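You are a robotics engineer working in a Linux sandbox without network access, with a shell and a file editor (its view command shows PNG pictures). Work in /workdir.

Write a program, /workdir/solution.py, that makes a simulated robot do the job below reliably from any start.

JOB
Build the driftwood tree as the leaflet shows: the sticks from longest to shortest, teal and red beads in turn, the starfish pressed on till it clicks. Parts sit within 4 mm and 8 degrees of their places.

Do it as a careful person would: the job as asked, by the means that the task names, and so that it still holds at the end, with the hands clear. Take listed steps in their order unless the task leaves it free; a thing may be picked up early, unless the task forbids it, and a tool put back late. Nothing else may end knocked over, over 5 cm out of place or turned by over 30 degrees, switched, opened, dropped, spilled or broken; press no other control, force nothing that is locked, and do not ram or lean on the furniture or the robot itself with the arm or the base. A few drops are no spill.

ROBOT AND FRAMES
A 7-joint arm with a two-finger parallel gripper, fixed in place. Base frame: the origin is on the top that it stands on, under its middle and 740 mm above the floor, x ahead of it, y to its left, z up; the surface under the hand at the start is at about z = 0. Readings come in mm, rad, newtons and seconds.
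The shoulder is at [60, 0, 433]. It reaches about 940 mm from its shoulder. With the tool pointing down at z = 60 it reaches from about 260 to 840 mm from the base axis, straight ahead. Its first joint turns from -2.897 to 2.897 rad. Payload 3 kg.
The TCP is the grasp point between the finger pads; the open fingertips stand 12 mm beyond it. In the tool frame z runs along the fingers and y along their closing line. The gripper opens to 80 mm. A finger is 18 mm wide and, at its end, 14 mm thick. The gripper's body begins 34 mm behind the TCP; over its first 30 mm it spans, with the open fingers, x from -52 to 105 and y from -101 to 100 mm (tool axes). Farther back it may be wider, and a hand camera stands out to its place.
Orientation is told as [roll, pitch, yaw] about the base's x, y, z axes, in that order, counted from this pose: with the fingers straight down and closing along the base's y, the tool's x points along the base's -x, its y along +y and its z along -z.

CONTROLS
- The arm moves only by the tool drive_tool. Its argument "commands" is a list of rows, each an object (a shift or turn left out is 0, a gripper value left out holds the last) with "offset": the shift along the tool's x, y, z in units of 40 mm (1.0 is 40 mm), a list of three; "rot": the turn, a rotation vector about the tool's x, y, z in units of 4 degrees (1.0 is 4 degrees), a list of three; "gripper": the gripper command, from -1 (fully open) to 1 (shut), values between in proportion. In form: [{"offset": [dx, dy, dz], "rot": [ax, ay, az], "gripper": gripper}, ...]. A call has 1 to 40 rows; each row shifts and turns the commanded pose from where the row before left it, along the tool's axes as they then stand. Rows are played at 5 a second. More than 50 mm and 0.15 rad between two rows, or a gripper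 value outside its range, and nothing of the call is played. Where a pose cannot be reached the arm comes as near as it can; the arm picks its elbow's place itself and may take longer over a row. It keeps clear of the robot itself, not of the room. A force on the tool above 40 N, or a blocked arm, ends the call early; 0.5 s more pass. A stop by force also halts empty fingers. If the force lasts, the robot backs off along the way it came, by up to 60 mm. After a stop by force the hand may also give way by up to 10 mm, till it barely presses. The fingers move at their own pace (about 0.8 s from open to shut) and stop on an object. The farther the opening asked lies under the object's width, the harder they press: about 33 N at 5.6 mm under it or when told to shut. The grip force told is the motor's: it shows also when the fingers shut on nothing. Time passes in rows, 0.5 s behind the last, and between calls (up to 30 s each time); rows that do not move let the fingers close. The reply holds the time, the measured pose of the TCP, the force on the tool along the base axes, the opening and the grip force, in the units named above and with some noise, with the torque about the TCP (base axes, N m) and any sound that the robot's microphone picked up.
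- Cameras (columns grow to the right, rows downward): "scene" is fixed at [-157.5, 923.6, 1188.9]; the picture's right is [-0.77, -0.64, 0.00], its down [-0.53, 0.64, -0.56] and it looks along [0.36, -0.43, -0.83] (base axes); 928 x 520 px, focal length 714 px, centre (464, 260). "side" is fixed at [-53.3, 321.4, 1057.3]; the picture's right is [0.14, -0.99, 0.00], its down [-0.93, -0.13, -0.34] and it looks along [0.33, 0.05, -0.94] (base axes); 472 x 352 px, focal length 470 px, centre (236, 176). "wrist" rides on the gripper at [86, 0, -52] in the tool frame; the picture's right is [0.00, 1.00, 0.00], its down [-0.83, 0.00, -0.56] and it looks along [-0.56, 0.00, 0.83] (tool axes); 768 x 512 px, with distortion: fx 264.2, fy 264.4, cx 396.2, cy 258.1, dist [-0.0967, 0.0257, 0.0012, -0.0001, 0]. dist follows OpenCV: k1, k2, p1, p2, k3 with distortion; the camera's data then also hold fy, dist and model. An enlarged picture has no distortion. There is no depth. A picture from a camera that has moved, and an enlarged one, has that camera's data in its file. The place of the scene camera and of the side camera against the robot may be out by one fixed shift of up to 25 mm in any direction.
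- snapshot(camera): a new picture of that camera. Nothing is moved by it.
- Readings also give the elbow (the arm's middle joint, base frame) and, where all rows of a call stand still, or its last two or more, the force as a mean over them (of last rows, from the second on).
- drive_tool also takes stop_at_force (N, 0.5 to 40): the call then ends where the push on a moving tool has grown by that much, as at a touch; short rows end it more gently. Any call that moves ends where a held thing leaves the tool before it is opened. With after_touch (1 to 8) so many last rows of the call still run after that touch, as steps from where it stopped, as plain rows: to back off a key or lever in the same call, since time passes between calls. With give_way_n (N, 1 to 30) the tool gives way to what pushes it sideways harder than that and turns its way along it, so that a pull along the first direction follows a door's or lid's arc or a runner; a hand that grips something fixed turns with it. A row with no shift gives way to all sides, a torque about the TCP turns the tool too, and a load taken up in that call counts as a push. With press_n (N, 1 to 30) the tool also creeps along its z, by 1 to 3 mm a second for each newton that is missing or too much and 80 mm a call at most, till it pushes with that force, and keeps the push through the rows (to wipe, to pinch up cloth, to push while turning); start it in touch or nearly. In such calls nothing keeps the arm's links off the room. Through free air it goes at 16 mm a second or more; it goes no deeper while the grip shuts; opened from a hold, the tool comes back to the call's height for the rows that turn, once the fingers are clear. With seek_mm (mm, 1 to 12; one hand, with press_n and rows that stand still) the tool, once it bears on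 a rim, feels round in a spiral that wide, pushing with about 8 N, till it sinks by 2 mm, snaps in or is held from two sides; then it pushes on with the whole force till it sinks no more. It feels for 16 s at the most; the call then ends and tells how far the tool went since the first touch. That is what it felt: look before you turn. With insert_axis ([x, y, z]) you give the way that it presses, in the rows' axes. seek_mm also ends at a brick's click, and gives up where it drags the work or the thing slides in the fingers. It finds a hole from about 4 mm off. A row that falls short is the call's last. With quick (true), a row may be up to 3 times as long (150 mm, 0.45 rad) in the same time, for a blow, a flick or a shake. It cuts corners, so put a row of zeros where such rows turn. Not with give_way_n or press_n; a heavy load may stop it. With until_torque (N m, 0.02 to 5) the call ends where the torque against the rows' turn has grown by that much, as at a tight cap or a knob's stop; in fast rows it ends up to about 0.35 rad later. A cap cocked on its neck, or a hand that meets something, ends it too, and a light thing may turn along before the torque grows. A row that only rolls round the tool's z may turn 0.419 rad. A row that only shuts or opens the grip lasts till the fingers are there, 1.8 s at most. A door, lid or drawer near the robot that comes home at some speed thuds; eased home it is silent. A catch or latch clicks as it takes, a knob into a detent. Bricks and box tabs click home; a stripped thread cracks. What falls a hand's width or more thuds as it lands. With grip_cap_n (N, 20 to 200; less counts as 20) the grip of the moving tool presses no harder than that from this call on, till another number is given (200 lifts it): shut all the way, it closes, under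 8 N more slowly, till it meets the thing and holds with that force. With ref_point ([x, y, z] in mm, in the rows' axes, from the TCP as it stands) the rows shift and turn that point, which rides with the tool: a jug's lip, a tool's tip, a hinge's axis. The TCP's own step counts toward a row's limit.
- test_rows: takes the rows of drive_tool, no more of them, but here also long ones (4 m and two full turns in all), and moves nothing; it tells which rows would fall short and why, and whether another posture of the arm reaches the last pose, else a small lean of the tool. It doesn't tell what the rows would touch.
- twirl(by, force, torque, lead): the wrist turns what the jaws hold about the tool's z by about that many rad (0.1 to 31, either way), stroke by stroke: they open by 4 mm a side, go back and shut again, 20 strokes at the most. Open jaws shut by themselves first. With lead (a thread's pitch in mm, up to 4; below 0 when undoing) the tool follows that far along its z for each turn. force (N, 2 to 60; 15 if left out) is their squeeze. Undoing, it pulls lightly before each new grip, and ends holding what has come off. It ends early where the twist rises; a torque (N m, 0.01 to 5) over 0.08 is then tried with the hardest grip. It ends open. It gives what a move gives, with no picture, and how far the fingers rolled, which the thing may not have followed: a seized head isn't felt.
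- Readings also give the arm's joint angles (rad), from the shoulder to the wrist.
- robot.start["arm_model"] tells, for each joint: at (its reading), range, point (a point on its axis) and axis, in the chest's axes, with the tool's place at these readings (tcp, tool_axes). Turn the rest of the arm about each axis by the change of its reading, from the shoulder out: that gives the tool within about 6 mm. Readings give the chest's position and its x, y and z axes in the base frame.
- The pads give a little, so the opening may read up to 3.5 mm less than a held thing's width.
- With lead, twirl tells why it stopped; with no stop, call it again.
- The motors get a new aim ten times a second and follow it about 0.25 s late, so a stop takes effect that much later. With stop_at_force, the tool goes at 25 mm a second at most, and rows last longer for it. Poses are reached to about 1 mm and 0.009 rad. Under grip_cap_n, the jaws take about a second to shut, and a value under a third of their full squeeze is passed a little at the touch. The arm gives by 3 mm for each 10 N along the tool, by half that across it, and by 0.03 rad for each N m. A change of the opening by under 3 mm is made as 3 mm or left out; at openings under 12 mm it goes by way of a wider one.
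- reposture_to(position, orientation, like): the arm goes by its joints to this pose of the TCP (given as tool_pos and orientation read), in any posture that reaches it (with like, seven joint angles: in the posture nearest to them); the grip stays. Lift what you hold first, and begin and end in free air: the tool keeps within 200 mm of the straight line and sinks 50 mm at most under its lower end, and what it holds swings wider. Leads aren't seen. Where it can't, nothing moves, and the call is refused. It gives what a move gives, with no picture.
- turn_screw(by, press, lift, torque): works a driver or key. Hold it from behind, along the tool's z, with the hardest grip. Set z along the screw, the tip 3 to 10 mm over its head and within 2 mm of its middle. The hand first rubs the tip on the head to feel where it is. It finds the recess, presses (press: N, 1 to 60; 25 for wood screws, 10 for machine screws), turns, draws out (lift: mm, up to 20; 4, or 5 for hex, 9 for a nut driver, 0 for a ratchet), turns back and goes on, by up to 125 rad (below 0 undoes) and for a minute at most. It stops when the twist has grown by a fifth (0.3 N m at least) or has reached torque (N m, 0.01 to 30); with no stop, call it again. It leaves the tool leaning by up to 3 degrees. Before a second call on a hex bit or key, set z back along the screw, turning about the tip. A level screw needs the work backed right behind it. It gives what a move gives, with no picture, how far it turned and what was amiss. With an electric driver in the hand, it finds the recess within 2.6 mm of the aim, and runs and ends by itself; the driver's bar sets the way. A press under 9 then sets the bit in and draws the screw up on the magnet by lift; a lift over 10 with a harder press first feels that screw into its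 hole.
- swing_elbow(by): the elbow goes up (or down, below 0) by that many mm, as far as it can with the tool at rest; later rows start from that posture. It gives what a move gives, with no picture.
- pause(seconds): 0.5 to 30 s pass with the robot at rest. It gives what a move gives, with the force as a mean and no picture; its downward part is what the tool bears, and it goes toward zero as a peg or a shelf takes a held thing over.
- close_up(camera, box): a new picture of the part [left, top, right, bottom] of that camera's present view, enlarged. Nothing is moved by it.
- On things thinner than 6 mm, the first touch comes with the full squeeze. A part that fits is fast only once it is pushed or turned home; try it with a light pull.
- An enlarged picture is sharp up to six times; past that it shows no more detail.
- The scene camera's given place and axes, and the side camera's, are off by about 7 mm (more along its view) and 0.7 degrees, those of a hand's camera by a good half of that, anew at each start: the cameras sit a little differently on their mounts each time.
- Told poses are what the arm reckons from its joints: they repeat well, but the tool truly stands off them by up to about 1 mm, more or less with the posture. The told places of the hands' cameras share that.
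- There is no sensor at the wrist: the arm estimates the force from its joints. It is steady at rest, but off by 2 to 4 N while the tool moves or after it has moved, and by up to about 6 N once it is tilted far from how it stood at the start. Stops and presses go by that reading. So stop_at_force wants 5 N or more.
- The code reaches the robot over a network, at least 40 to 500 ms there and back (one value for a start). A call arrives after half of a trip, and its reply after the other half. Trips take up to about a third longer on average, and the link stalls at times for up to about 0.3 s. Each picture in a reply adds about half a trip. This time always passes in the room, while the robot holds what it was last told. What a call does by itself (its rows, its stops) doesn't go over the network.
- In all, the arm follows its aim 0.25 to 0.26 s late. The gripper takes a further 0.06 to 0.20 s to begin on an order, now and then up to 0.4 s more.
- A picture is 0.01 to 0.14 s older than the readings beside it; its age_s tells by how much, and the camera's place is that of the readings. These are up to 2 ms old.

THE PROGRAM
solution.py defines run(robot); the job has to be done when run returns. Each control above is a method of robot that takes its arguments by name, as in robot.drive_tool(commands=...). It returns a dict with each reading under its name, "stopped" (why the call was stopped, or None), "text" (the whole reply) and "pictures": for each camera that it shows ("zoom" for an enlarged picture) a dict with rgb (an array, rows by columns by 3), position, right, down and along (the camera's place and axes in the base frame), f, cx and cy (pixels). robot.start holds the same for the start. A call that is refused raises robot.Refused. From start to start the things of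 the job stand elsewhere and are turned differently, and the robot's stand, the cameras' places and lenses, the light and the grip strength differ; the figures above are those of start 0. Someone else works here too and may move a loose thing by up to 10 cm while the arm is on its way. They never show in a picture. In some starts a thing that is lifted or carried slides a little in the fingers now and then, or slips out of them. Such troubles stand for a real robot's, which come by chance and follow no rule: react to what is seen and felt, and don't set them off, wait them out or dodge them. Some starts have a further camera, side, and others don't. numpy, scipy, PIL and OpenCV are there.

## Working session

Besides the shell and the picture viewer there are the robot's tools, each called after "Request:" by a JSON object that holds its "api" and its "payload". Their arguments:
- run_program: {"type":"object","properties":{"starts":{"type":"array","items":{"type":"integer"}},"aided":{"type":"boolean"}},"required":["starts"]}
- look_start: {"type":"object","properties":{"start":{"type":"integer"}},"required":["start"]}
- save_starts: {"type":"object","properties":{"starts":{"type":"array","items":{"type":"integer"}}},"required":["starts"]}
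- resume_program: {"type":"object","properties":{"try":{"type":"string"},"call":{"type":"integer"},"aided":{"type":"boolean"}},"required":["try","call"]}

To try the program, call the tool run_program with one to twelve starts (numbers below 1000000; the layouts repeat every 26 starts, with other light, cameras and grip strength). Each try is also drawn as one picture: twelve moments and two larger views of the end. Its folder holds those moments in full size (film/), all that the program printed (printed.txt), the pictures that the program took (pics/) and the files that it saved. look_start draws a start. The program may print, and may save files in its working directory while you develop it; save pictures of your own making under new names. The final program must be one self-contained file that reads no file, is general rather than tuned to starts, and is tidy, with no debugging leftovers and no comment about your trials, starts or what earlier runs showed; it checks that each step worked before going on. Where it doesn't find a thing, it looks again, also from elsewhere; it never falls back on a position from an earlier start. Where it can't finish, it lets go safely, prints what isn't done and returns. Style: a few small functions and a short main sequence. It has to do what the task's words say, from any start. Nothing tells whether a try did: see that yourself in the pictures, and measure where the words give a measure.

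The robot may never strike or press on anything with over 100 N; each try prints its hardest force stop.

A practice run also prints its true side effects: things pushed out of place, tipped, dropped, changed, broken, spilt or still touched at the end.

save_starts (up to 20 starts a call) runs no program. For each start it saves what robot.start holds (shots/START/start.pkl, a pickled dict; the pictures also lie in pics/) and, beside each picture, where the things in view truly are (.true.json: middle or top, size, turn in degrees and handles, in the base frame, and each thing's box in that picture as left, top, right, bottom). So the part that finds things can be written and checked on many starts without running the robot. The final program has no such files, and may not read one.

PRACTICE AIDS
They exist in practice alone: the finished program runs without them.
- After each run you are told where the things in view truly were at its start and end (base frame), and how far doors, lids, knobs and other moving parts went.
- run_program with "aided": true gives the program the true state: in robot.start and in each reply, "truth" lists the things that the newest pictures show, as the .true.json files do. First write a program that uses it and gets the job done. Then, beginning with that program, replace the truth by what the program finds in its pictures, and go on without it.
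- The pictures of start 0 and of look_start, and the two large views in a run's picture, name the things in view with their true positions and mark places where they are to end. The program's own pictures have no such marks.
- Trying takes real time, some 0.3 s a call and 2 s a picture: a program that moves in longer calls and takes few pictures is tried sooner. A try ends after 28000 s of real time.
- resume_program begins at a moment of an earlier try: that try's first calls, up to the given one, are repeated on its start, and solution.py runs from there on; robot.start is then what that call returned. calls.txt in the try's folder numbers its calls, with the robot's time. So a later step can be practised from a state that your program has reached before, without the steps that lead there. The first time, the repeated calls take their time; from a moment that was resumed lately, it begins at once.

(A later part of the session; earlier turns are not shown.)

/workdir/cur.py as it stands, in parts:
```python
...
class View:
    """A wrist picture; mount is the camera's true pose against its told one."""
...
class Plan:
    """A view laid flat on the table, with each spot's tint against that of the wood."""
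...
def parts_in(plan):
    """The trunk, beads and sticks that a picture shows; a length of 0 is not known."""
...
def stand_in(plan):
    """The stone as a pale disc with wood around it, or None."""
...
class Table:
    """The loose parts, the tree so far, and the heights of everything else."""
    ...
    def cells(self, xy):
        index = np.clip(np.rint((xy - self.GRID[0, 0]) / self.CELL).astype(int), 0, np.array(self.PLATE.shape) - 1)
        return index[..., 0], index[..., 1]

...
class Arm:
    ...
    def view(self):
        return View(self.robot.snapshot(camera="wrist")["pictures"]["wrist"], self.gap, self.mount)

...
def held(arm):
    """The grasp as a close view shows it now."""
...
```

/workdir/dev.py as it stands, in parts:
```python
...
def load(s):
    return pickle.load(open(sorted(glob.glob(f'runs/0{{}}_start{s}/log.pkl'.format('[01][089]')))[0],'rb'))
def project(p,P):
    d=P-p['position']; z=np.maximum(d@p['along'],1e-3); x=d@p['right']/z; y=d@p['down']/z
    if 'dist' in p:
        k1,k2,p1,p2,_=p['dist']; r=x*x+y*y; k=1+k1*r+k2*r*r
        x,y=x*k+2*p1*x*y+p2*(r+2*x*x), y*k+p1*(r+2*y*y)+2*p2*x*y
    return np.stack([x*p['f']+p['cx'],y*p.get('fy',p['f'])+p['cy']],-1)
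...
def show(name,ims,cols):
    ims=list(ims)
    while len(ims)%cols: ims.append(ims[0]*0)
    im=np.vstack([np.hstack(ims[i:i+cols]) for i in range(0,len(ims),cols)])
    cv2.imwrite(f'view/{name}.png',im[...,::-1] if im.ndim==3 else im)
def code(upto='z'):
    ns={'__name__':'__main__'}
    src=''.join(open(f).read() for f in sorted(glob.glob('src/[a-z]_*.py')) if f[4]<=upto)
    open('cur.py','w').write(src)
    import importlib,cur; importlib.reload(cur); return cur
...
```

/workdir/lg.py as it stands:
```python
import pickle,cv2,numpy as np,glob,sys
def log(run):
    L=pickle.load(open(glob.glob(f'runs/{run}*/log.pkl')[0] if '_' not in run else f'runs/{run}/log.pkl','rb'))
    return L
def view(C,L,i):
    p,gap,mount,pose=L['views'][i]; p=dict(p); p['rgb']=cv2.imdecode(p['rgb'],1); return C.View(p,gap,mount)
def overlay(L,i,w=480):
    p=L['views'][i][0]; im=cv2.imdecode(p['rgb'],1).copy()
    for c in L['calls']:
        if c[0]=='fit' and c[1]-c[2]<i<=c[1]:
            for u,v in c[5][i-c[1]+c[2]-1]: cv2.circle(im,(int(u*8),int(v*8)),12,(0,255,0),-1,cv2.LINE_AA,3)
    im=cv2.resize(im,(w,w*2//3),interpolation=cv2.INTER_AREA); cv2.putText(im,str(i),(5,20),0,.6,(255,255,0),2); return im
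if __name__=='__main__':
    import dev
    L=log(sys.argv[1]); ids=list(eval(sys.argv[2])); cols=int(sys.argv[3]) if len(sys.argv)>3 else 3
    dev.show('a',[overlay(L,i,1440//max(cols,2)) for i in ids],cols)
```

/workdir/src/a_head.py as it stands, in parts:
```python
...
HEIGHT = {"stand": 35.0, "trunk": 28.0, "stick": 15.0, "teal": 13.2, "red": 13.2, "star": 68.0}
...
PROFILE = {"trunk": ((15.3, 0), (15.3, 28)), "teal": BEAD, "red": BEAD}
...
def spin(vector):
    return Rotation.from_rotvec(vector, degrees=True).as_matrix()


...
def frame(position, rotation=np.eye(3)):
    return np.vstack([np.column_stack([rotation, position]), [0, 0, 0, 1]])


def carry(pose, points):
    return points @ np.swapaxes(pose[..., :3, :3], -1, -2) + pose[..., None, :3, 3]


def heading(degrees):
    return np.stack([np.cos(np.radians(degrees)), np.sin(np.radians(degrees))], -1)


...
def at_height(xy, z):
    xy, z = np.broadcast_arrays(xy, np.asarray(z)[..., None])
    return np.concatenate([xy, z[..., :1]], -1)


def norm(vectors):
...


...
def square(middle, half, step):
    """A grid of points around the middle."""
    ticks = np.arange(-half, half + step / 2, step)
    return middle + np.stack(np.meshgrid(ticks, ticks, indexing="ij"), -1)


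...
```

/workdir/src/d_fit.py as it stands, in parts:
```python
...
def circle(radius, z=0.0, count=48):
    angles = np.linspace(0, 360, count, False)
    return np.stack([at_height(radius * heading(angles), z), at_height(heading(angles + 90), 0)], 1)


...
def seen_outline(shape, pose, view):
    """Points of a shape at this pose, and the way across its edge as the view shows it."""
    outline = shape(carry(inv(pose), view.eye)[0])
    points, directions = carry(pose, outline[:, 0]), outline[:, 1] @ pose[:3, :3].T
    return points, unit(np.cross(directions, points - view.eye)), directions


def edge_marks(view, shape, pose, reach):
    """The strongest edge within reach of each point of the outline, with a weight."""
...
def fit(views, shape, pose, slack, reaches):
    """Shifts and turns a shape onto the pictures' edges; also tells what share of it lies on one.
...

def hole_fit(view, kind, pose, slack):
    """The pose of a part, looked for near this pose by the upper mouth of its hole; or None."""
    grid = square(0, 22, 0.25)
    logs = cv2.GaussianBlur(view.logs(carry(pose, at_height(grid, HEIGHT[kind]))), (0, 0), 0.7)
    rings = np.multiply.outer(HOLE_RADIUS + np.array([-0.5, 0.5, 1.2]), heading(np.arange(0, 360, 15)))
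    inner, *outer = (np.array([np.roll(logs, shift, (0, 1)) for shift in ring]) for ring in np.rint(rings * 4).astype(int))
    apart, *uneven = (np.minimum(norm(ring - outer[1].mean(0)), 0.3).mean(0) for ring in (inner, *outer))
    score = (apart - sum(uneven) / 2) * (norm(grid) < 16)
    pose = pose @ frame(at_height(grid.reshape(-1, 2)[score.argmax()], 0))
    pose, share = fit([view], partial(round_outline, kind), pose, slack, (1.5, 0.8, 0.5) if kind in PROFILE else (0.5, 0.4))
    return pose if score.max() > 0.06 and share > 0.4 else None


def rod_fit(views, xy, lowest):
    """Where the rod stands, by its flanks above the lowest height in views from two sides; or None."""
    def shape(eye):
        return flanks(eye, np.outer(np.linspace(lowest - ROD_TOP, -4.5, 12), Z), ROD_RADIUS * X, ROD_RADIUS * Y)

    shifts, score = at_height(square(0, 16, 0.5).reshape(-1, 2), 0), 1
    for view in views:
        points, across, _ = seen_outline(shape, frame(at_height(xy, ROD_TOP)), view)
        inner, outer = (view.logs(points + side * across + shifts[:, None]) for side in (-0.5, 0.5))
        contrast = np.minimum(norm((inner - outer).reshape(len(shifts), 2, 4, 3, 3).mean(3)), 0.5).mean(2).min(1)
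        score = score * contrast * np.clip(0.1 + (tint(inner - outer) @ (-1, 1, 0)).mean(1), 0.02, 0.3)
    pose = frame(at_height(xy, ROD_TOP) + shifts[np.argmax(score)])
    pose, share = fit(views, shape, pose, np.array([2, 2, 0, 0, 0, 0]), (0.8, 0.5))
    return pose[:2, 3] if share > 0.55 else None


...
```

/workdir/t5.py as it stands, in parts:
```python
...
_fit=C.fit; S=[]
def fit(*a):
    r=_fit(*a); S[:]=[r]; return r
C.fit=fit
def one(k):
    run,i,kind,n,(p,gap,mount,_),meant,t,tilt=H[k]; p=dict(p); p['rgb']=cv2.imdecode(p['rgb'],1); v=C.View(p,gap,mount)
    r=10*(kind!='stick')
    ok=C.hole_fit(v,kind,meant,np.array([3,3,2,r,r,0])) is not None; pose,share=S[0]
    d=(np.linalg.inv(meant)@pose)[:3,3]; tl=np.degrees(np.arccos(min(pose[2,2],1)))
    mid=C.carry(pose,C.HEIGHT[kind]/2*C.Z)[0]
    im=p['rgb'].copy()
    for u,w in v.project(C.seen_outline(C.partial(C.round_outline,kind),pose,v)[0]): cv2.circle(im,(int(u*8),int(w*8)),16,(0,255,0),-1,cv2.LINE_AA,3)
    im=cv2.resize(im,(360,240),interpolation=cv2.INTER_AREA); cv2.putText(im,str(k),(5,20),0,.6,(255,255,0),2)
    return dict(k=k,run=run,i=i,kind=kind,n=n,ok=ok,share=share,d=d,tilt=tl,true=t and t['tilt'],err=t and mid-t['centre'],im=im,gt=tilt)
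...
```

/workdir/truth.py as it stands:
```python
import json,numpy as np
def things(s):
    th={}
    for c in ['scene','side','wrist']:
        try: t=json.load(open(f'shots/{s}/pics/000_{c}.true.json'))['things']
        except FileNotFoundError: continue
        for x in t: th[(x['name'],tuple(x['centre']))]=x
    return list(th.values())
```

```bash
cd /workdir && python3 - <<'E'
import pickle,dev
R=pickle.load(open('view/heldR.pkl','rb'))
dev.show('a',[R[k]['im'] for k in (42,56,63,90,102,103,104,115,116,121,136,23)],4)
E
```

```text
(no output)
```

View /workdir/view/a.png

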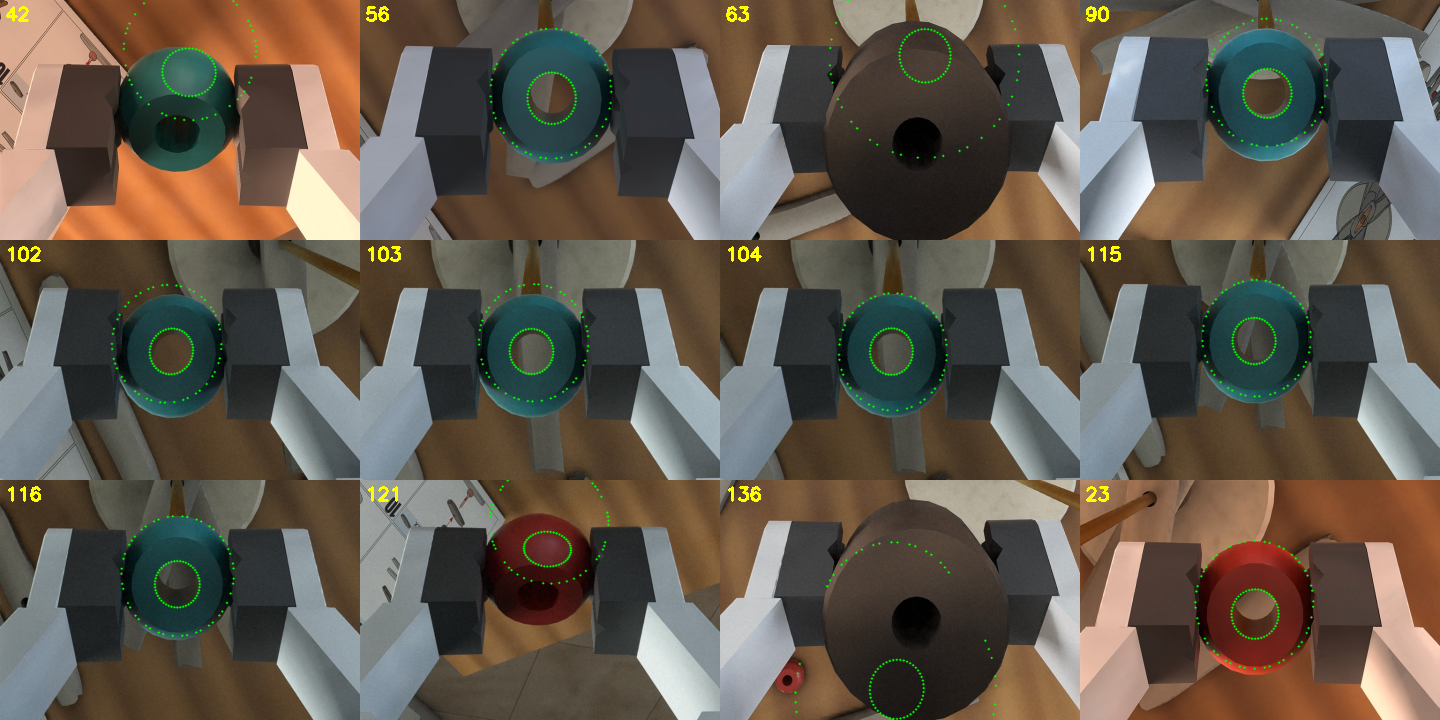

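```bash
cd /workdir && python3 - <<'E'
f='/workdir/src/d_fit.py'
s=open(f).read(); a=s.index('def hole_fit'); b=s.index('def rod_fit')
s=s[:a]+'''def hole_fit(view, kind, pose, slack):
    """The pose of a part, looked for near this pose by the upper mouth of its hole; or None."""
    grid, top = square(0, 21, 0.3), HEIGHT[kind] * Z
    logs = cv2.GaussianBlur(view.logs(carry(pose, at_height(grid, HEIGHT[kind]))), (0, 0), 1)
    rings = np.rint(np.multiply.outer(HOLE_RADIUS + np.array([-0.8, 0.8]), heading(np.arange(0, 360, 15))) / 0.3)
    inner, outer = (np.array([np.roll(logs, shift, (0, 1)) for shift in ring]) for ring in rings.astype(int))
    apart, uneven = (np.minimum(norm(ring - outer.mean(0)), 0.5).mean(0) for ring in (inner, outer))
    score = (apart - uneven) * (norm(grid) < 15)
    mouth = pose @ frame(at_height(grid.reshape(-1, 2)[score.argmax()], 0) + top)
    closer, rocking = (view.eye - mouth[:3, 3]) * 0.04, view.tool[:3, 1] @ pose[:3, :3]
    starts = product((0, 1), (0, -12, 12, -24, 24) if kind in PROFILE and slack[3] else (0,))
    pose, share = max((fit([view], partial(round_outline, kind), frame(near * closer) @ mouth @ frame(0 * Z, spin(angle * rocking))
                           @ frame(-top), slack, (1, 0.6, 0.4)) for near, angle in starts), key=lambda pair: pair[1])
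    return pose if score.max() > 0.1 and share > 0.4 else None


'''+s[b:]
open(f,'w').write(s)
s=open('/workdir/t5.py').read().replace("r=_fit(*a); S[:]=[r]; return r","r=_fit(*a); S.append(r); return r").replace("    r=10*","    S.clear(); r=10*").replace("pose,share=S[0]","pose,share=max(S,key=lambda x:x[1])")
open('/workdir/t5.py','w').write(s)
E
time python3 t5.py
```

```text
trunk 14 share [0.62 0.62 0.7 ] d med [-0.63 -0.25 -0.29] mad [0.21 0.08 0.34] tilt [1.2 1.4] err [-0.6 -0.5 -0.7] [0.4 0.6 0.5]
teal 51 share [0.47 0.51 0.6 ] d med [-0.94 -0.04  0.53] mad [1.39 0.23 0.61] tilt [3.5 4.7] err [-0.9 -0.4  0.7] [0.6 0.6 0.7]
red 25 share [0.46 0.47 0.61] d med [-0.65 -0.16  1.02] mad [0.52 0.35 0.59] tilt [2.7 3.4] err [-0.9 -0.6  0.3] [0.5 0.9 0.9]
stick 72 share [0.73 0.86 0.99] d med [-0.09 -0.15 -0.01] mad [0.5  0.29 0.55] tilt [0.3 0.4] err [-0.7 -0.3 -0.3] [0.5 0.5 0.6]
6 013_start0 45 stick 0 35.0 True 0.93 [-0.8 -0.4 -2.7] 0 None None
7 013_start0 48 stick 1 35.0 True 0.87 [-1.9 -0.4 -3.2] 0 None None
23 013_start2 49 red 1 42.0 True 0.62 [-1.7 -0.8  2. ] 1 None None
49 013_start3 37 teal 1 42.0 True 0.53 [-1.8 -0.2  1.9] 4 None None
56 013_start3 62 teal 0 42.0 True 0.53 [-3.6 -0.6 -0.8] 6 None None
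57 013_start3 65 teal 1 42.0 True 0.57 [-3.7 -0.6 -0.6] 5 None None
58 013_start3 66 teal 2 42.0 True 0.57 [-3.8 -0.3 -0.8] 6 None None
59 013_start3 67 teal 3 42.0 True 0.58 [-3.8 -0.2  0.1] 5 None None
60 013_start3 68 teal 4 42.0 True 0.56 [-4.1 -0.1 -0.6] 4 None None
61 013_start3 69 teal 5 42.0 True 0.56 [-5.1 -0.1  0.1] 1 None None
62 013_start3 70 teal 6 42.0 True 0.54 [-6.1  0.1  0.2] 5 None None
68 013_start5 39 teal 1 42.0 True 0.47 [ 1.4 -1.9 -1.7] 5 None None
90 013_start6 72 teal 0 42.0 True 0.53 [-5.4 -0.   0.9] 5 None None
91 013_start6 75 teal 1 42.0 True 0.55 [-1.  -0.3  0.3] 13 None None
94 013_start6 78 teal 4 42.0 True 0.55 [-3.  -0.1  0.5] 1 None None
95 013_start6 79 teal 5 42.0 True 0.54 [-2.9 -0.   0.8] 1 None None
102 015_start0 39 teal 1 42.0 True 0.63 [ 3.9  0.1 -0. ] 23 19 [-0.1  0.   1.4]
103 015_start0 40 teal 2 42.0 True 0.62 [ 3.7  0.1 -0.2] 22 19 [-0.7  0.4  0.5]
104 015_start0 41 teal 3 42.0 True 0.59 [2.4 0.1 0.3] 15 18 [-0.8 -0.4  0.9]
105 015_start0 45 teal 0 42.0 True 0.64 [-4.2 -0.1  1.5] 2 6 [-1.  -0.5  1.1]
108 015_start0 56 stick 0 35.0 True 0.89 [-2.2 -0.7 -4.5] 0 4 [-0.5 -0.4 -1.1]
109 015_start0 59 stick 1 35.0 True 0.98 [-2.1 -0.1 -4.7] 1 4 [-0.2 -0.4 -0.8]
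110 015_start0 60 stick 2 35.0 True 0.98 [-2.1 -0.5 -4.5] 1 3 [-0.1 -1.3 -0.6]
115 015_start0 78 teal 0 42.0 True 0.58 [ 1.4 -0.  -1.1] 17 13 [0.4 0.3 0.5]
116 015_start0 82 teal 0 42.0 True 0.67 [-3.7  0.3  2.1] 2 2 [-1.4 -0.3  1.2]
117 015_start0 85 teal 1 42.0 True 0.64 [-3.7  0.6  2.5] 1 2 [-1.3 -0.4  1.9]
real	1m58.256s
user	3m51.827s
sys	0m0.858s
```

```bash
cd /workdir && python3 - <<'E'
f='/workdir/src/d_fit.py'
s=open(f).read(); a=s.index('    closer, rocking'); b=s.index('    return pose if score.max() > 0.1')
s=s[:a]+'''    leans = np.outer((0, -12, 12, -24, 24) if slack[3] else 0, view.tool[:3, 1] @ pose[:3, :3])
    starts = [frame(0.04 * (view.eye - mouth[:3, 3])) @ mouth, *(mouth @ frame(0 * Z, spin(lean)) for lean in leans)]
    pose, share = max((fit([view], partial(round_outline, kind), start @ frame(-top), slack, (1, 0.6, 0.4))
                       for start in starts), key=lambda pair: pair[1])
'''+s[b:]
open(f,'w').write(s)
E
cat > t6.py <<'E'
import os; os.environ['OMP_NUM_THREADS']='1'
import dev,pickle,numpy as np,cv2
C=dev.code(); H=pickle.load(open('view/held.pkl','rb')); R=pickle.load(open('view/heldR.pkl','rb'))
for kinds in (('teal','red'),('trunk',)):
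  res={}
  for x in R:
    if x['kind'] in kinds and np.linalg.norm(x['d'])<2.2 and x['tilt']<5 and x['n']==0:
        run,i,kind,n,(p,gap,mount,_),meant,t,tilt=H[x['k']]; p=dict(p); p['rgb']=cv2.imdecode(p['rgb'],1); v=C.View(p,gap,mount)
        h=C.HEIGHT[kind]; start=meant@C.frame(x['d'])
        pose,_=C.fit([v],lambda e:C.circle(4.12,h),start,np.array([3,3,2,0,0,0]),(1,.6,.4))
        sh=C.partial(C.round_outline,kind); pts,ac,_=C.seen_outline(sh,pose,v); pl,ac,w=C.edge_marks(v,sh,pose,1.0)
        mid=C.carry(pose,h/2*C.Z)[0]; out=((pl-pts)*ac).sum(1)*np.sign(((pts-mid)*ac).sum(1))
        uv=v.project(pts)-v.project(mid); ang=np.degrees(np.arctan2(uv[:,1],uv[:,0]))
        for a,o,ww in list(zip(ang,out,w))[48:]:
            if ww>.4: res.setdefault((tilt,int(np.round(a/30)*30)),[]).append(o)
  for t in sorted({k[0] for k in res}): print(kinds,t,[(k[1],round(float(np.median(res[k])),2),len(res[k])) for k in sorted(res) if k[0]==t])
E
python3 t6.py
```

```text
('teal', 'red') 7.0 [(-120, -0.05, 3), (-90, -0.05, 4), (-60, 0.0, 3), (60, 0.05, 3), (90, 0.05, 4), (120, 0.0, 2)]
('teal', 'red') 15.0 [(-120, 0.32, 4), (-90, 0.17, 10), (-60, 0.4, 4), (60, 0.05, 8), (90, 0.05, 8), (120, 0.05, 4)]
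('teal', 'red') 25.0 [(-120, 0.18, 4), (-90, 0.15, 4), (-60, 0.15, 1), (60, 0.05, 1), (90, 0.05, 5), (120, 0.0, 3)]
('teal', 'red') 35.0 [(-120, 0.5, 3), (-90, 0.2, 5), (-60, 0.48, 2), (60, 0.4, 1), (90, -0.25, 4), (120, 0.22, 4)]
('teal', 'red') 42.0 [(-120, 0.35, 59), (-90, 0.4, 90), (-60, 0.4, 39), (60, 0.45, 41), (90, 0.4, 82), (120, 0.05, 68), (150, -0.03, 10)]
('trunk',) 42.0 [(-150, 0.52, 2), (-120, 0.45, 31), (-90, 0.4, 39), (-60, 0.42, 22), (60, -0.22, 14), (90, -0.3, 34), (120, -0.22, 22)]
```

```bash
cd /workdir && python3 - <<'E'
import lg,dev,cv2,numpy as np
C=dev.code(); L=lg.log('015_start5'); T=C.Table()
P,S,cl=L['tables'][0]; cl=np.float32(cl)
print(cl[T.cells(np.array([[265,-514],[510,-254],[357,-351]]))])
ims=[]
for i in range(110,136):
    v=lg.view(C,L,i); p=C.Plan(v)
    f=[q for q in C.parts_in(p) if C.norm(q.xy-(265,-514))<15]; st=C.stand_in(p)
    if f or (st and st.xy[0]>450):
        im=v.rgb.copy()
        for q in f+([st] if st and st.xy[0]>450 else []):
            u=v.project(np.r_[q.xy,15]); cv2.circle(im,(int(u[0]),int(u[1])),25,(255,0,255),2)
        print(i,f,st); ims.append(cv2.resize(im,(480,320)))
dev.show('a',ims[:1]+ims[-2:],3)
E
```

```text
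[ 51.625 116.625   0.   ]
112 [] Part(kind='stand', xy=array([ 506.9083139 , -257.73128392]), yaw=0.0, length=0.0, lying=False, failures=0, moves=0)
113 [] Part(kind='stand', xy=array([ 509.40766715, -262.67045192]), yaw=0.0, length=0.0, lying=False, failures=0, moves=0)
114 [] Part(kind='stand', xy=array([ 517.63426037, -251.54946764]), yaw=0.0, length=0.0, lying=False, failures=0, moves=0)
115 [] Part(kind='stand', xy=array([ 510.14531905, -244.26396816]), yaw=0.0, length=0.0, lying=False, failures=0, moves=0)
132 [] Part(kind='stand', xy=array([ 554.44178396, -306.44991652]), yaw=0.0, length=0.0, lying=False, failures=0, moves=0)
133 [] Part(kind='stand', xy=array([ 551.74909472, -304.53094061]), yaw=0.0, length=0.0, lying=False, failures=0, moves=0)
135 [Part(kind='stick', xy=array([ 265.10048777, -514.37969877]), yaw=np.float64(169.8621865778457), length=np.float64(146.0), lying=False, failures=0, moves=0)] Part(kind='stand', xy=array([ 236.19078156, -895.20600756]), yaw=0.0, length=0.0, lying=False, failures=0, moves=0)
```

View /workdir/view/a.png

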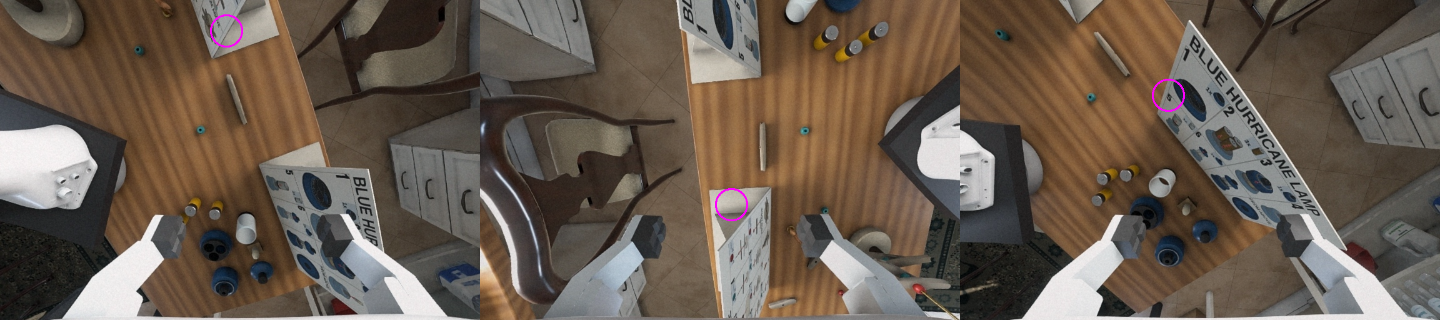

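```bash
cd /workdir; wc -l src/*.py; cat src/a_head.py src/b_view.py src/c_parts.py
```

```text
  126 src/a_head.py
   84 src/b_view.py
   90 src/c_parts.py
  142 src/d_fit.py
   83 src/debug.py
  170 src/e_table.py
  155 src/f_arm.py
  228 src/g_plan.py
  316 src/h_main.py
 1394 total
"""Builds the driftwood tree: trunk, sticks and beads in turn, starfish on top.

Lengths are in mm and angles in degrees, joint angles aside. A pose is a 4 x 4
matrix in the base frame. A part's own frame lies at the lower mouth of its hole,
with z along the hole and x along a stick or across the starfish's plane.
"""
from collections import Counter
from copy import copy
from dataclasses import dataclass, field, replace
from functools import partial
from itertools import islice, product

import cv2
import numpy as np
from numpy.linalg import inv
from scipy import ndimage
from scipy.optimize import least_squares
from scipy.spatial.transform import Rotation

# The kit in the leaflet's order: FAN maps the sticks' lengths to their angles from above.
FAN = {258: 2, 228: 23, 198: -18, 168: 13, 138: -20, 108: 15, 78: -3}
BEADS = ("teal", "red") * 3 + ("teal",)
STEPS = [("trunk", 0), *(step for length, bead in zip(FAN, BEADS) for step in (("stick", length), (bead, 0))),
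         ("star", 0)]
HEIGHT = {"stand": 35.0, "trunk": 28.0, "stick": 15.0, "teal": 13.2, "red": 13.2, "star": 68.0}
WIDTH = {"stand": 140.0, "trunk": 31.0, "stick": 28.0, "teal": 22.0, "red": 22.0, "star": 68.0}
TINT = {"stick": (-0.25, -0.28, 0.1), "trunk": (-0.14, -0.22, -0.11),
        "teal": (-0.83, -0.37, 0.02), "red": (0.48, -0.25, -0.03)}
BEAD = (8.4, 0), (10.3, 3.1), (11, 6.6), (10.3, 10.1), (8.4, 13.2)
PROFILE = {"trunk": ((15.3, 0), (15.3, 28)), "teal": BEAD, "red": BEAD}
HOLE_RADIUS, ROD_RADIUS, ROD_TOP = 4.12, 3.0, 275.0

X, Y, Z = np.eye(3)
DOWN = np.diag([-1.0, 1.0, -1.0])
SHOULDER = np.array([60.0, 0.0])


class Trouble(Exception):
    """A step did not work."""


# ---------------------------------------------------------------- geometry

def turn(axis, degrees):
    return Rotation.from_euler(axis, degrees, degrees=True).as_matrix()


def spin(vector):
    return Rotation.from_rotvec(vector, degrees=True).as_matrix()


def facing(yaw, tilt):
    """A tool orientation; a positive tilt raises the camera's side of the hand."""
    return turn("z", yaw) @ DOWN @ turn("y", tilt)


def frame(position, rotation=np.eye(3)):
    return np.vstack([np.column_stack([rotation, position]), [0, 0, 0, 1]])


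def carry(pose, points):
    return points @ np.swapaxes(pose[..., :3, :3], -1, -2) + pose[..., None, :3, 3]


def heading(degrees):
    return np.stack([np.cos(np.radians(degrees)), np.sin(np.radians(degrees))], -1)


def bearing(vector):
    return np.degrees(np.arctan2(vector[..., 1], vector[..., 0]))


def wrap(degrees, period=360):
    return (degrees + period / 2) % period - period / 2


def at_height(xy, z):
    xy, z = np.broadcast_arrays(xy, np.asarray(z)[..., None])
    return np.concatenate([xy, z[..., :1]], -1)


def norm(vectors):
    return np.sqrt(np.einsum("...i,...i->...", vectors, vectors))


def unit(vectors):
    return vectors / norm(vectors)[..., None]


def square(middle, half, step):
    """A grid of points around the middle."""
    ticks = np.arange(-half, half + step / 2, step)
    return middle + np.stack(np.meshgrid(ticks, ticks, indexing="ij"), -1)


def along(corners, step):
    """Points on the line through the corners, at most a step apart."""
    corners = np.array(corners, float)
    legs = [np.linspace(a, b, int(norm(b - a) / step) + 1, False) for a, b in zip(corners, corners[1:])]
    return np.concatenate(legs + [corners[-1:]])


@dataclass(eq=False)
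class Part:
    """A thing of the kit; the starfish may also lie on its face, leaning on its flange."""
    kind: str
    xy: np.ndarray
    yaw: float = 0.0
    length: float = 0.0
    lying: bool = False
    failures: int = 0
    moves: int = 0

    def pose(self, z=0.0):
        return frame(at_height(self.xy, z + 12.8 * self.lying), turn("z", self.yaw) @ turn("y", 99 * self.lying))

    def bulk(self):
        """The room that it takes: two ends, a radius around the line between them, and a height."""
        ahead, across, radius = heading(self.yaw), heading(self.yaw + 90), WIDTH[self.kind] / 2
        if self.lying:
            return self.xy + np.outer([32, 33], ahead), radius + 1, 26
        if self.kind == "star":
            return self.xy + np.outer([-21, 21], across), 13, HEIGHT["star"]
        return self.xy + np.outer([-1, 1], ahead) * max(self.length / 2 - 11, 0), radius, HEIGHT[self.kind]


# ---------------------------------------------------------------- pictures

class View:
    """A wrist picture; mount is the camera's true pose against its told one."""
    LENS = frame([87, 0, -53], turn("y", -34.22) @ turn("z", 90))

    def __init__(self, picture, gap, mount):
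        self.picture, self.gap = picture, gap
        self.told = frame(picture["position"], np.stack([picture[k] for k in ("right", "down", "along")], 1))
        self.tool = self.told @ inv(self.LENS)
        self.axes, self.eye = (self.told @ mount)[:3, :3], (self.told @ mount)[:3, 3]
        self.rgb = picture["rgb"]

    def mounted(self, mount):
        return View(self.picture, self.gap, mount)

    def project(self, points):
        p, local = self.picture, (points - self.eye) @ self.axes
        x, y = np.clip(np.moveaxis(local[..., :2] / np.maximum(local[..., 2:], 1), -1, 0), -3, 3)
        k1, k2, p1, p2, k3 = p.get("dist", np.zeros(5))
        r = x * x + y * y
        x, y = x * k + 2 * p1 * x * y + p2 * (r + 2 * x * x), y * k + 2 * p2 * x * y + p1 * (r + 2 * y * y)
        return np.stack([x * p["f"] + p["cx"], y * p.get("fy", p["f"]) + p["cy"]], -1) - 0.5

    def colours(self, points):
        uv = self.project(points).astype(np.float32).reshape(-1, points.shape[-2], 2)
        colours = cv2.remap(np.float32(self.rgb), uv, None, cv2.INTER_LINEAR, borderMode=cv2.BORDER_REPLICATE)
        return colours.reshape(points.shape)

    def logs(self, points):
        return np.log(self.colours(points) + 6)

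    def sees(self, points):
        """Whether the points lie in the picture and are not hidden by the hand."""
        uv = self.project(points)
        seen = ((uv > 1) & (uv < np.array(self.rgb.shape[1::-1]) - 2)).all(-1)
        eye, rays = self.LENS[:3, 3], (points - self.eye) @ self.tool[:3, :3]
        for face in (10, 0, -10):
            hit = eye + rays * ((face - eye[0]) / np.minimum(rays[..., :1], -1e-3))
            out, z = np.abs(hit[..., 1]) - self.gap / 2, hit[..., 2]
            seen &= (z > -31) & ~((z < 16) & (out > -4) & (out < 20 + 0.7 * np.maximum(-z, 0)))
        return seen

    def onto(self, points, z):
        """Where the rays through the points meet the height z."""
        rays = points - self.eye
        return (self.eye + rays * ((z - self.eye[2]) / rays[..., 2])[..., None])[..., :2]


def tint(colours):
    """Red against green, green against blue, and a little of the brightness."""
    return colours @ np.float32([[1, 0, 0.1], [-1, 1, 0.1], [0, -1, 0.1]])


class Plan:
    """A view laid flat on the table, with each spot's tint against that of the wood."""
    STEP, LEVEL = 1.5, 14.0

    def __init__(self, view):
        self.view, self.reach = view, 1.25 * view.eye[2] + 60
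        strips = np.array_split(at_height(self.grid(), self.LEVEL), 20)
        self.seen = np.concatenate([view.sees(strip) & (norm((strip - view.eye)[..., :2]) < self.reach) for strip in strips])
        logs = np.concatenate([view.logs(strip) for strip in strips])
        self.light, tints = logs.mean(-1), cv2.GaussianBlur(tint(logs), (0, 0), 0.7)
        warmth = tints[..., :2].sum(-1)
        wood = np.median(tints[self.seen & (warmth > np.percentile(warmth[self.seen], 92) - 0.25)], 0)
        near = np.float32(self.seen & (norm((tints - wood)[..., :2]) < 0.2))[..., None]
        spread = cv2.blur(np.dstack([(tints - wood) * near, near]), (61, 61))
        tints -= wood + spread[..., :3] / (spread[..., 3:] + 0.02)
        self.tint, self.wood = np.float16(tints), self.seen & (norm(tints[..., :2]) < 0.19)

    def grid(self):
        return square(self.view.eye[:2], self.reach, self.STEP)

    def at(self, layer, xy):
        index = np.clip(np.rint((xy - self.view.eye[:2] + self.reach) / self.STEP).astype(int), 0, len(layer) - 1)
        return layer[index[..., 0], index[..., 1]]

    def behind(self, layer, points):
        """The layer's values where points in space appear."""
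        return self.at(layer, self.view.onto(points, self.LEVEL))


# ---------------------------------------------------------------- finding the parts

def hollowness(light, step):
    """By how much each spot of a grid is darker than all of a ring around it."""
    ring = np.rint(heading(np.arange(0, 360, 30)) * 6.8 / step).astype(int)
    return np.min([np.roll(light, shift, (0, 1)) for shift in ring], 0) - light


def dark_spots(plan):
    """The middles of all spots that are dark like a hole."""
    depth = hollowness(cv2.GaussianBlur(plan.light, (0, 0), 0.8), plan.STEP)
    peaks = (depth == ndimage.maximum_filter(depth, 9)) & (depth > 0.4) & plan.seen
    for xy in plan.grid()[peaks & (cv2.blur(np.float32(plan.wood), (41, 41)) > 0.2)]:
        patch = square(xy, 6, plan.STEP)
        weight = np.maximum(plan.at(depth, patch) - 0.4 * plan.at(depth, xy), 0)
        yield np.tensordot(weight, patch) / weight.sum()


def greyish(plan, xy):
    return (norm(plan.at(plan.tint, xy)[..., :2] - TINT["stick"][:2]) < 0.19) & plan.at(plan.seen, xy)


def stick_at(plan, xy):
    """Direction and length of the stick that has its hole here, or None."""
    yaws, out = np.arange(0, 360, 2), np.arange(9, 150, 1.5)
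    ahead, across = heading(yaws)[:, None, None], heading(yaws + 90)[:, None, None]
    strips = xy + ahead * out[:, None, None] + across * np.array([-5, 0, 5])[:, None]
    share = ndimage.uniform_filter1d(greyish(plan, strips).mean(-1), 5, axis=1)
    run = np.cumprod(share > 0.3, 1)
    both = (run * share).sum(1).reshape(2, -1)
    best = np.argmax(ndimage.gaussian_filter1d(both.min(0) + 0.3 * both.max(0), 1.5, mode="wrap"))
    ends = out[0] + 1.5 * run.sum(1)[[best, best + 90]]
    sides = xy + ahead[best] * np.linspace(-1, 1, 15)[:, None, None] * ends.min() + across[best] * [[-22], [22]]
    if ends.min() < 30 or plan.at(plan.wood, sides).mean() < 0.5:
        return None
    body = square(0, ends.min() - 6, plan.STEP).reshape(-1, 2)
    body = body[np.abs(body @ heading(yaws[best] + 90)) < 19]
    body = body[greyish(plan, xy + body)]
    beyond = xy + heading(yaws[[best, best + 90]]) * (ends + np.array([[7], [10], [13]]))[..., None]
    ends = ends[plan.at(plan.wood, beyond).all(0)]
    length = 2 * ends.mean() - 4 if len(ends) and np.ptp(ends) < 12 else 0
    return (bearing(np.linalg.eigh(np.cov(body.T))[1][:, 1]), length) if length < 280 else None


def parts_in(plan):
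    """The trunk, beads and sticks that a picture shows; a length of 0 is not known."""
    ring, found = heading(np.arange(0, 360, 20)), []
    for xy in dark_spots(plan):
        tints = plan.at(plan.tint, xy + 7 * ring)
        misfit = {kind: np.median(norm(tints - TINT[kind])) / norm(np.array(TINT[kind])) for kind in TINT}
        kind = min(misfit, key=misfit.get)
        if misfit[kind] > 0.5:
            continue
        if kind == "stick":
            shape = stick_at(plan, xy)
        else:
            shape = (0, 0) if plan.at(plan.wood, xy + (WIDTH[kind] / 2 + 10) * ring).mean() > 0.5 else None
        if shape:
            found.append(Part(kind, plan.view.onto(at_height(xy, plan.LEVEL), HEIGHT[kind]), *shape))
    return found


def stand_in(plan):
    """The stone as a pale disc with wood around it, or None."""
    grey = np.float32(plan.seen & (norm(plan.tint - TINT["stick"]) < 0.2))[::2, ::2]
    size = (plan.view.eye[2] - plan.LEVEL) / (plan.view.eye[2] - HEIGHT["stand"])
    radius = norm(square(0, 105 * size, 2 * plan.STEP)) / size
    disc, rim, ring = (np.float32(mask / mask.sum()) for mask in
                       (radius < 66, (radius > 70) & (radius < 76), (radius > 85) & (radius < 100)))
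    wood = cv2.filter2D(np.float32(plan.wood[::2, ::2]), -1, ring)
    score = (cv2.filter2D(grey, -1, disc) - 0.3 * cv2.filter2D(grey, -1, rim)) * (wood > 0.45)
    xy = plan.grid()[::2, ::2].reshape(-1, 2)[score.argmax()]
    near = score.max() > 0.67 and norm(xy - plan.view.eye[:2]) < 0.8 * plan.view.eye[2]
    return Part("stand", plan.view.onto(at_height(xy, plan.LEVEL), HEIGHT["stand"])) if near else None


def relief(left, right):
    """Points above the table, from two views that lie side by side."""
    base, focal = right.eye - left.eye, 240
    ahead = left.axes[:, 2] - base * (left.axes[:, 2] @ base) / (base @ base)
    axes = np.stack([base, np.cross(ahead, base), ahead])
    v, u = np.mgrid[-270:270, -480:420] / focal
    rays = np.dstack([u, v, np.ones_like(u)]) @ unit(axes)
    images = [np.uint8(np.clip(view.logs(view.eye + 100 * rays) * 70 - 140, 0, 255)) for view in (left, right)]
    matcher = cv2.StereoSGBM_create(0, 64, 5, 600, 4800, 1, 63, 15, 120, 1, cv2.STEREO_SGBM_MODE_HH)
    shift = matcher.compute(*images) / 16
    points = left.eye + rays * (focal * norm(base) / np.maximum(shift, 1))[..., None]
    return points[(points[..., 2] > 45) & (points[..., 2] < 330) & left.sees(points) & right.sees(points)]
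```

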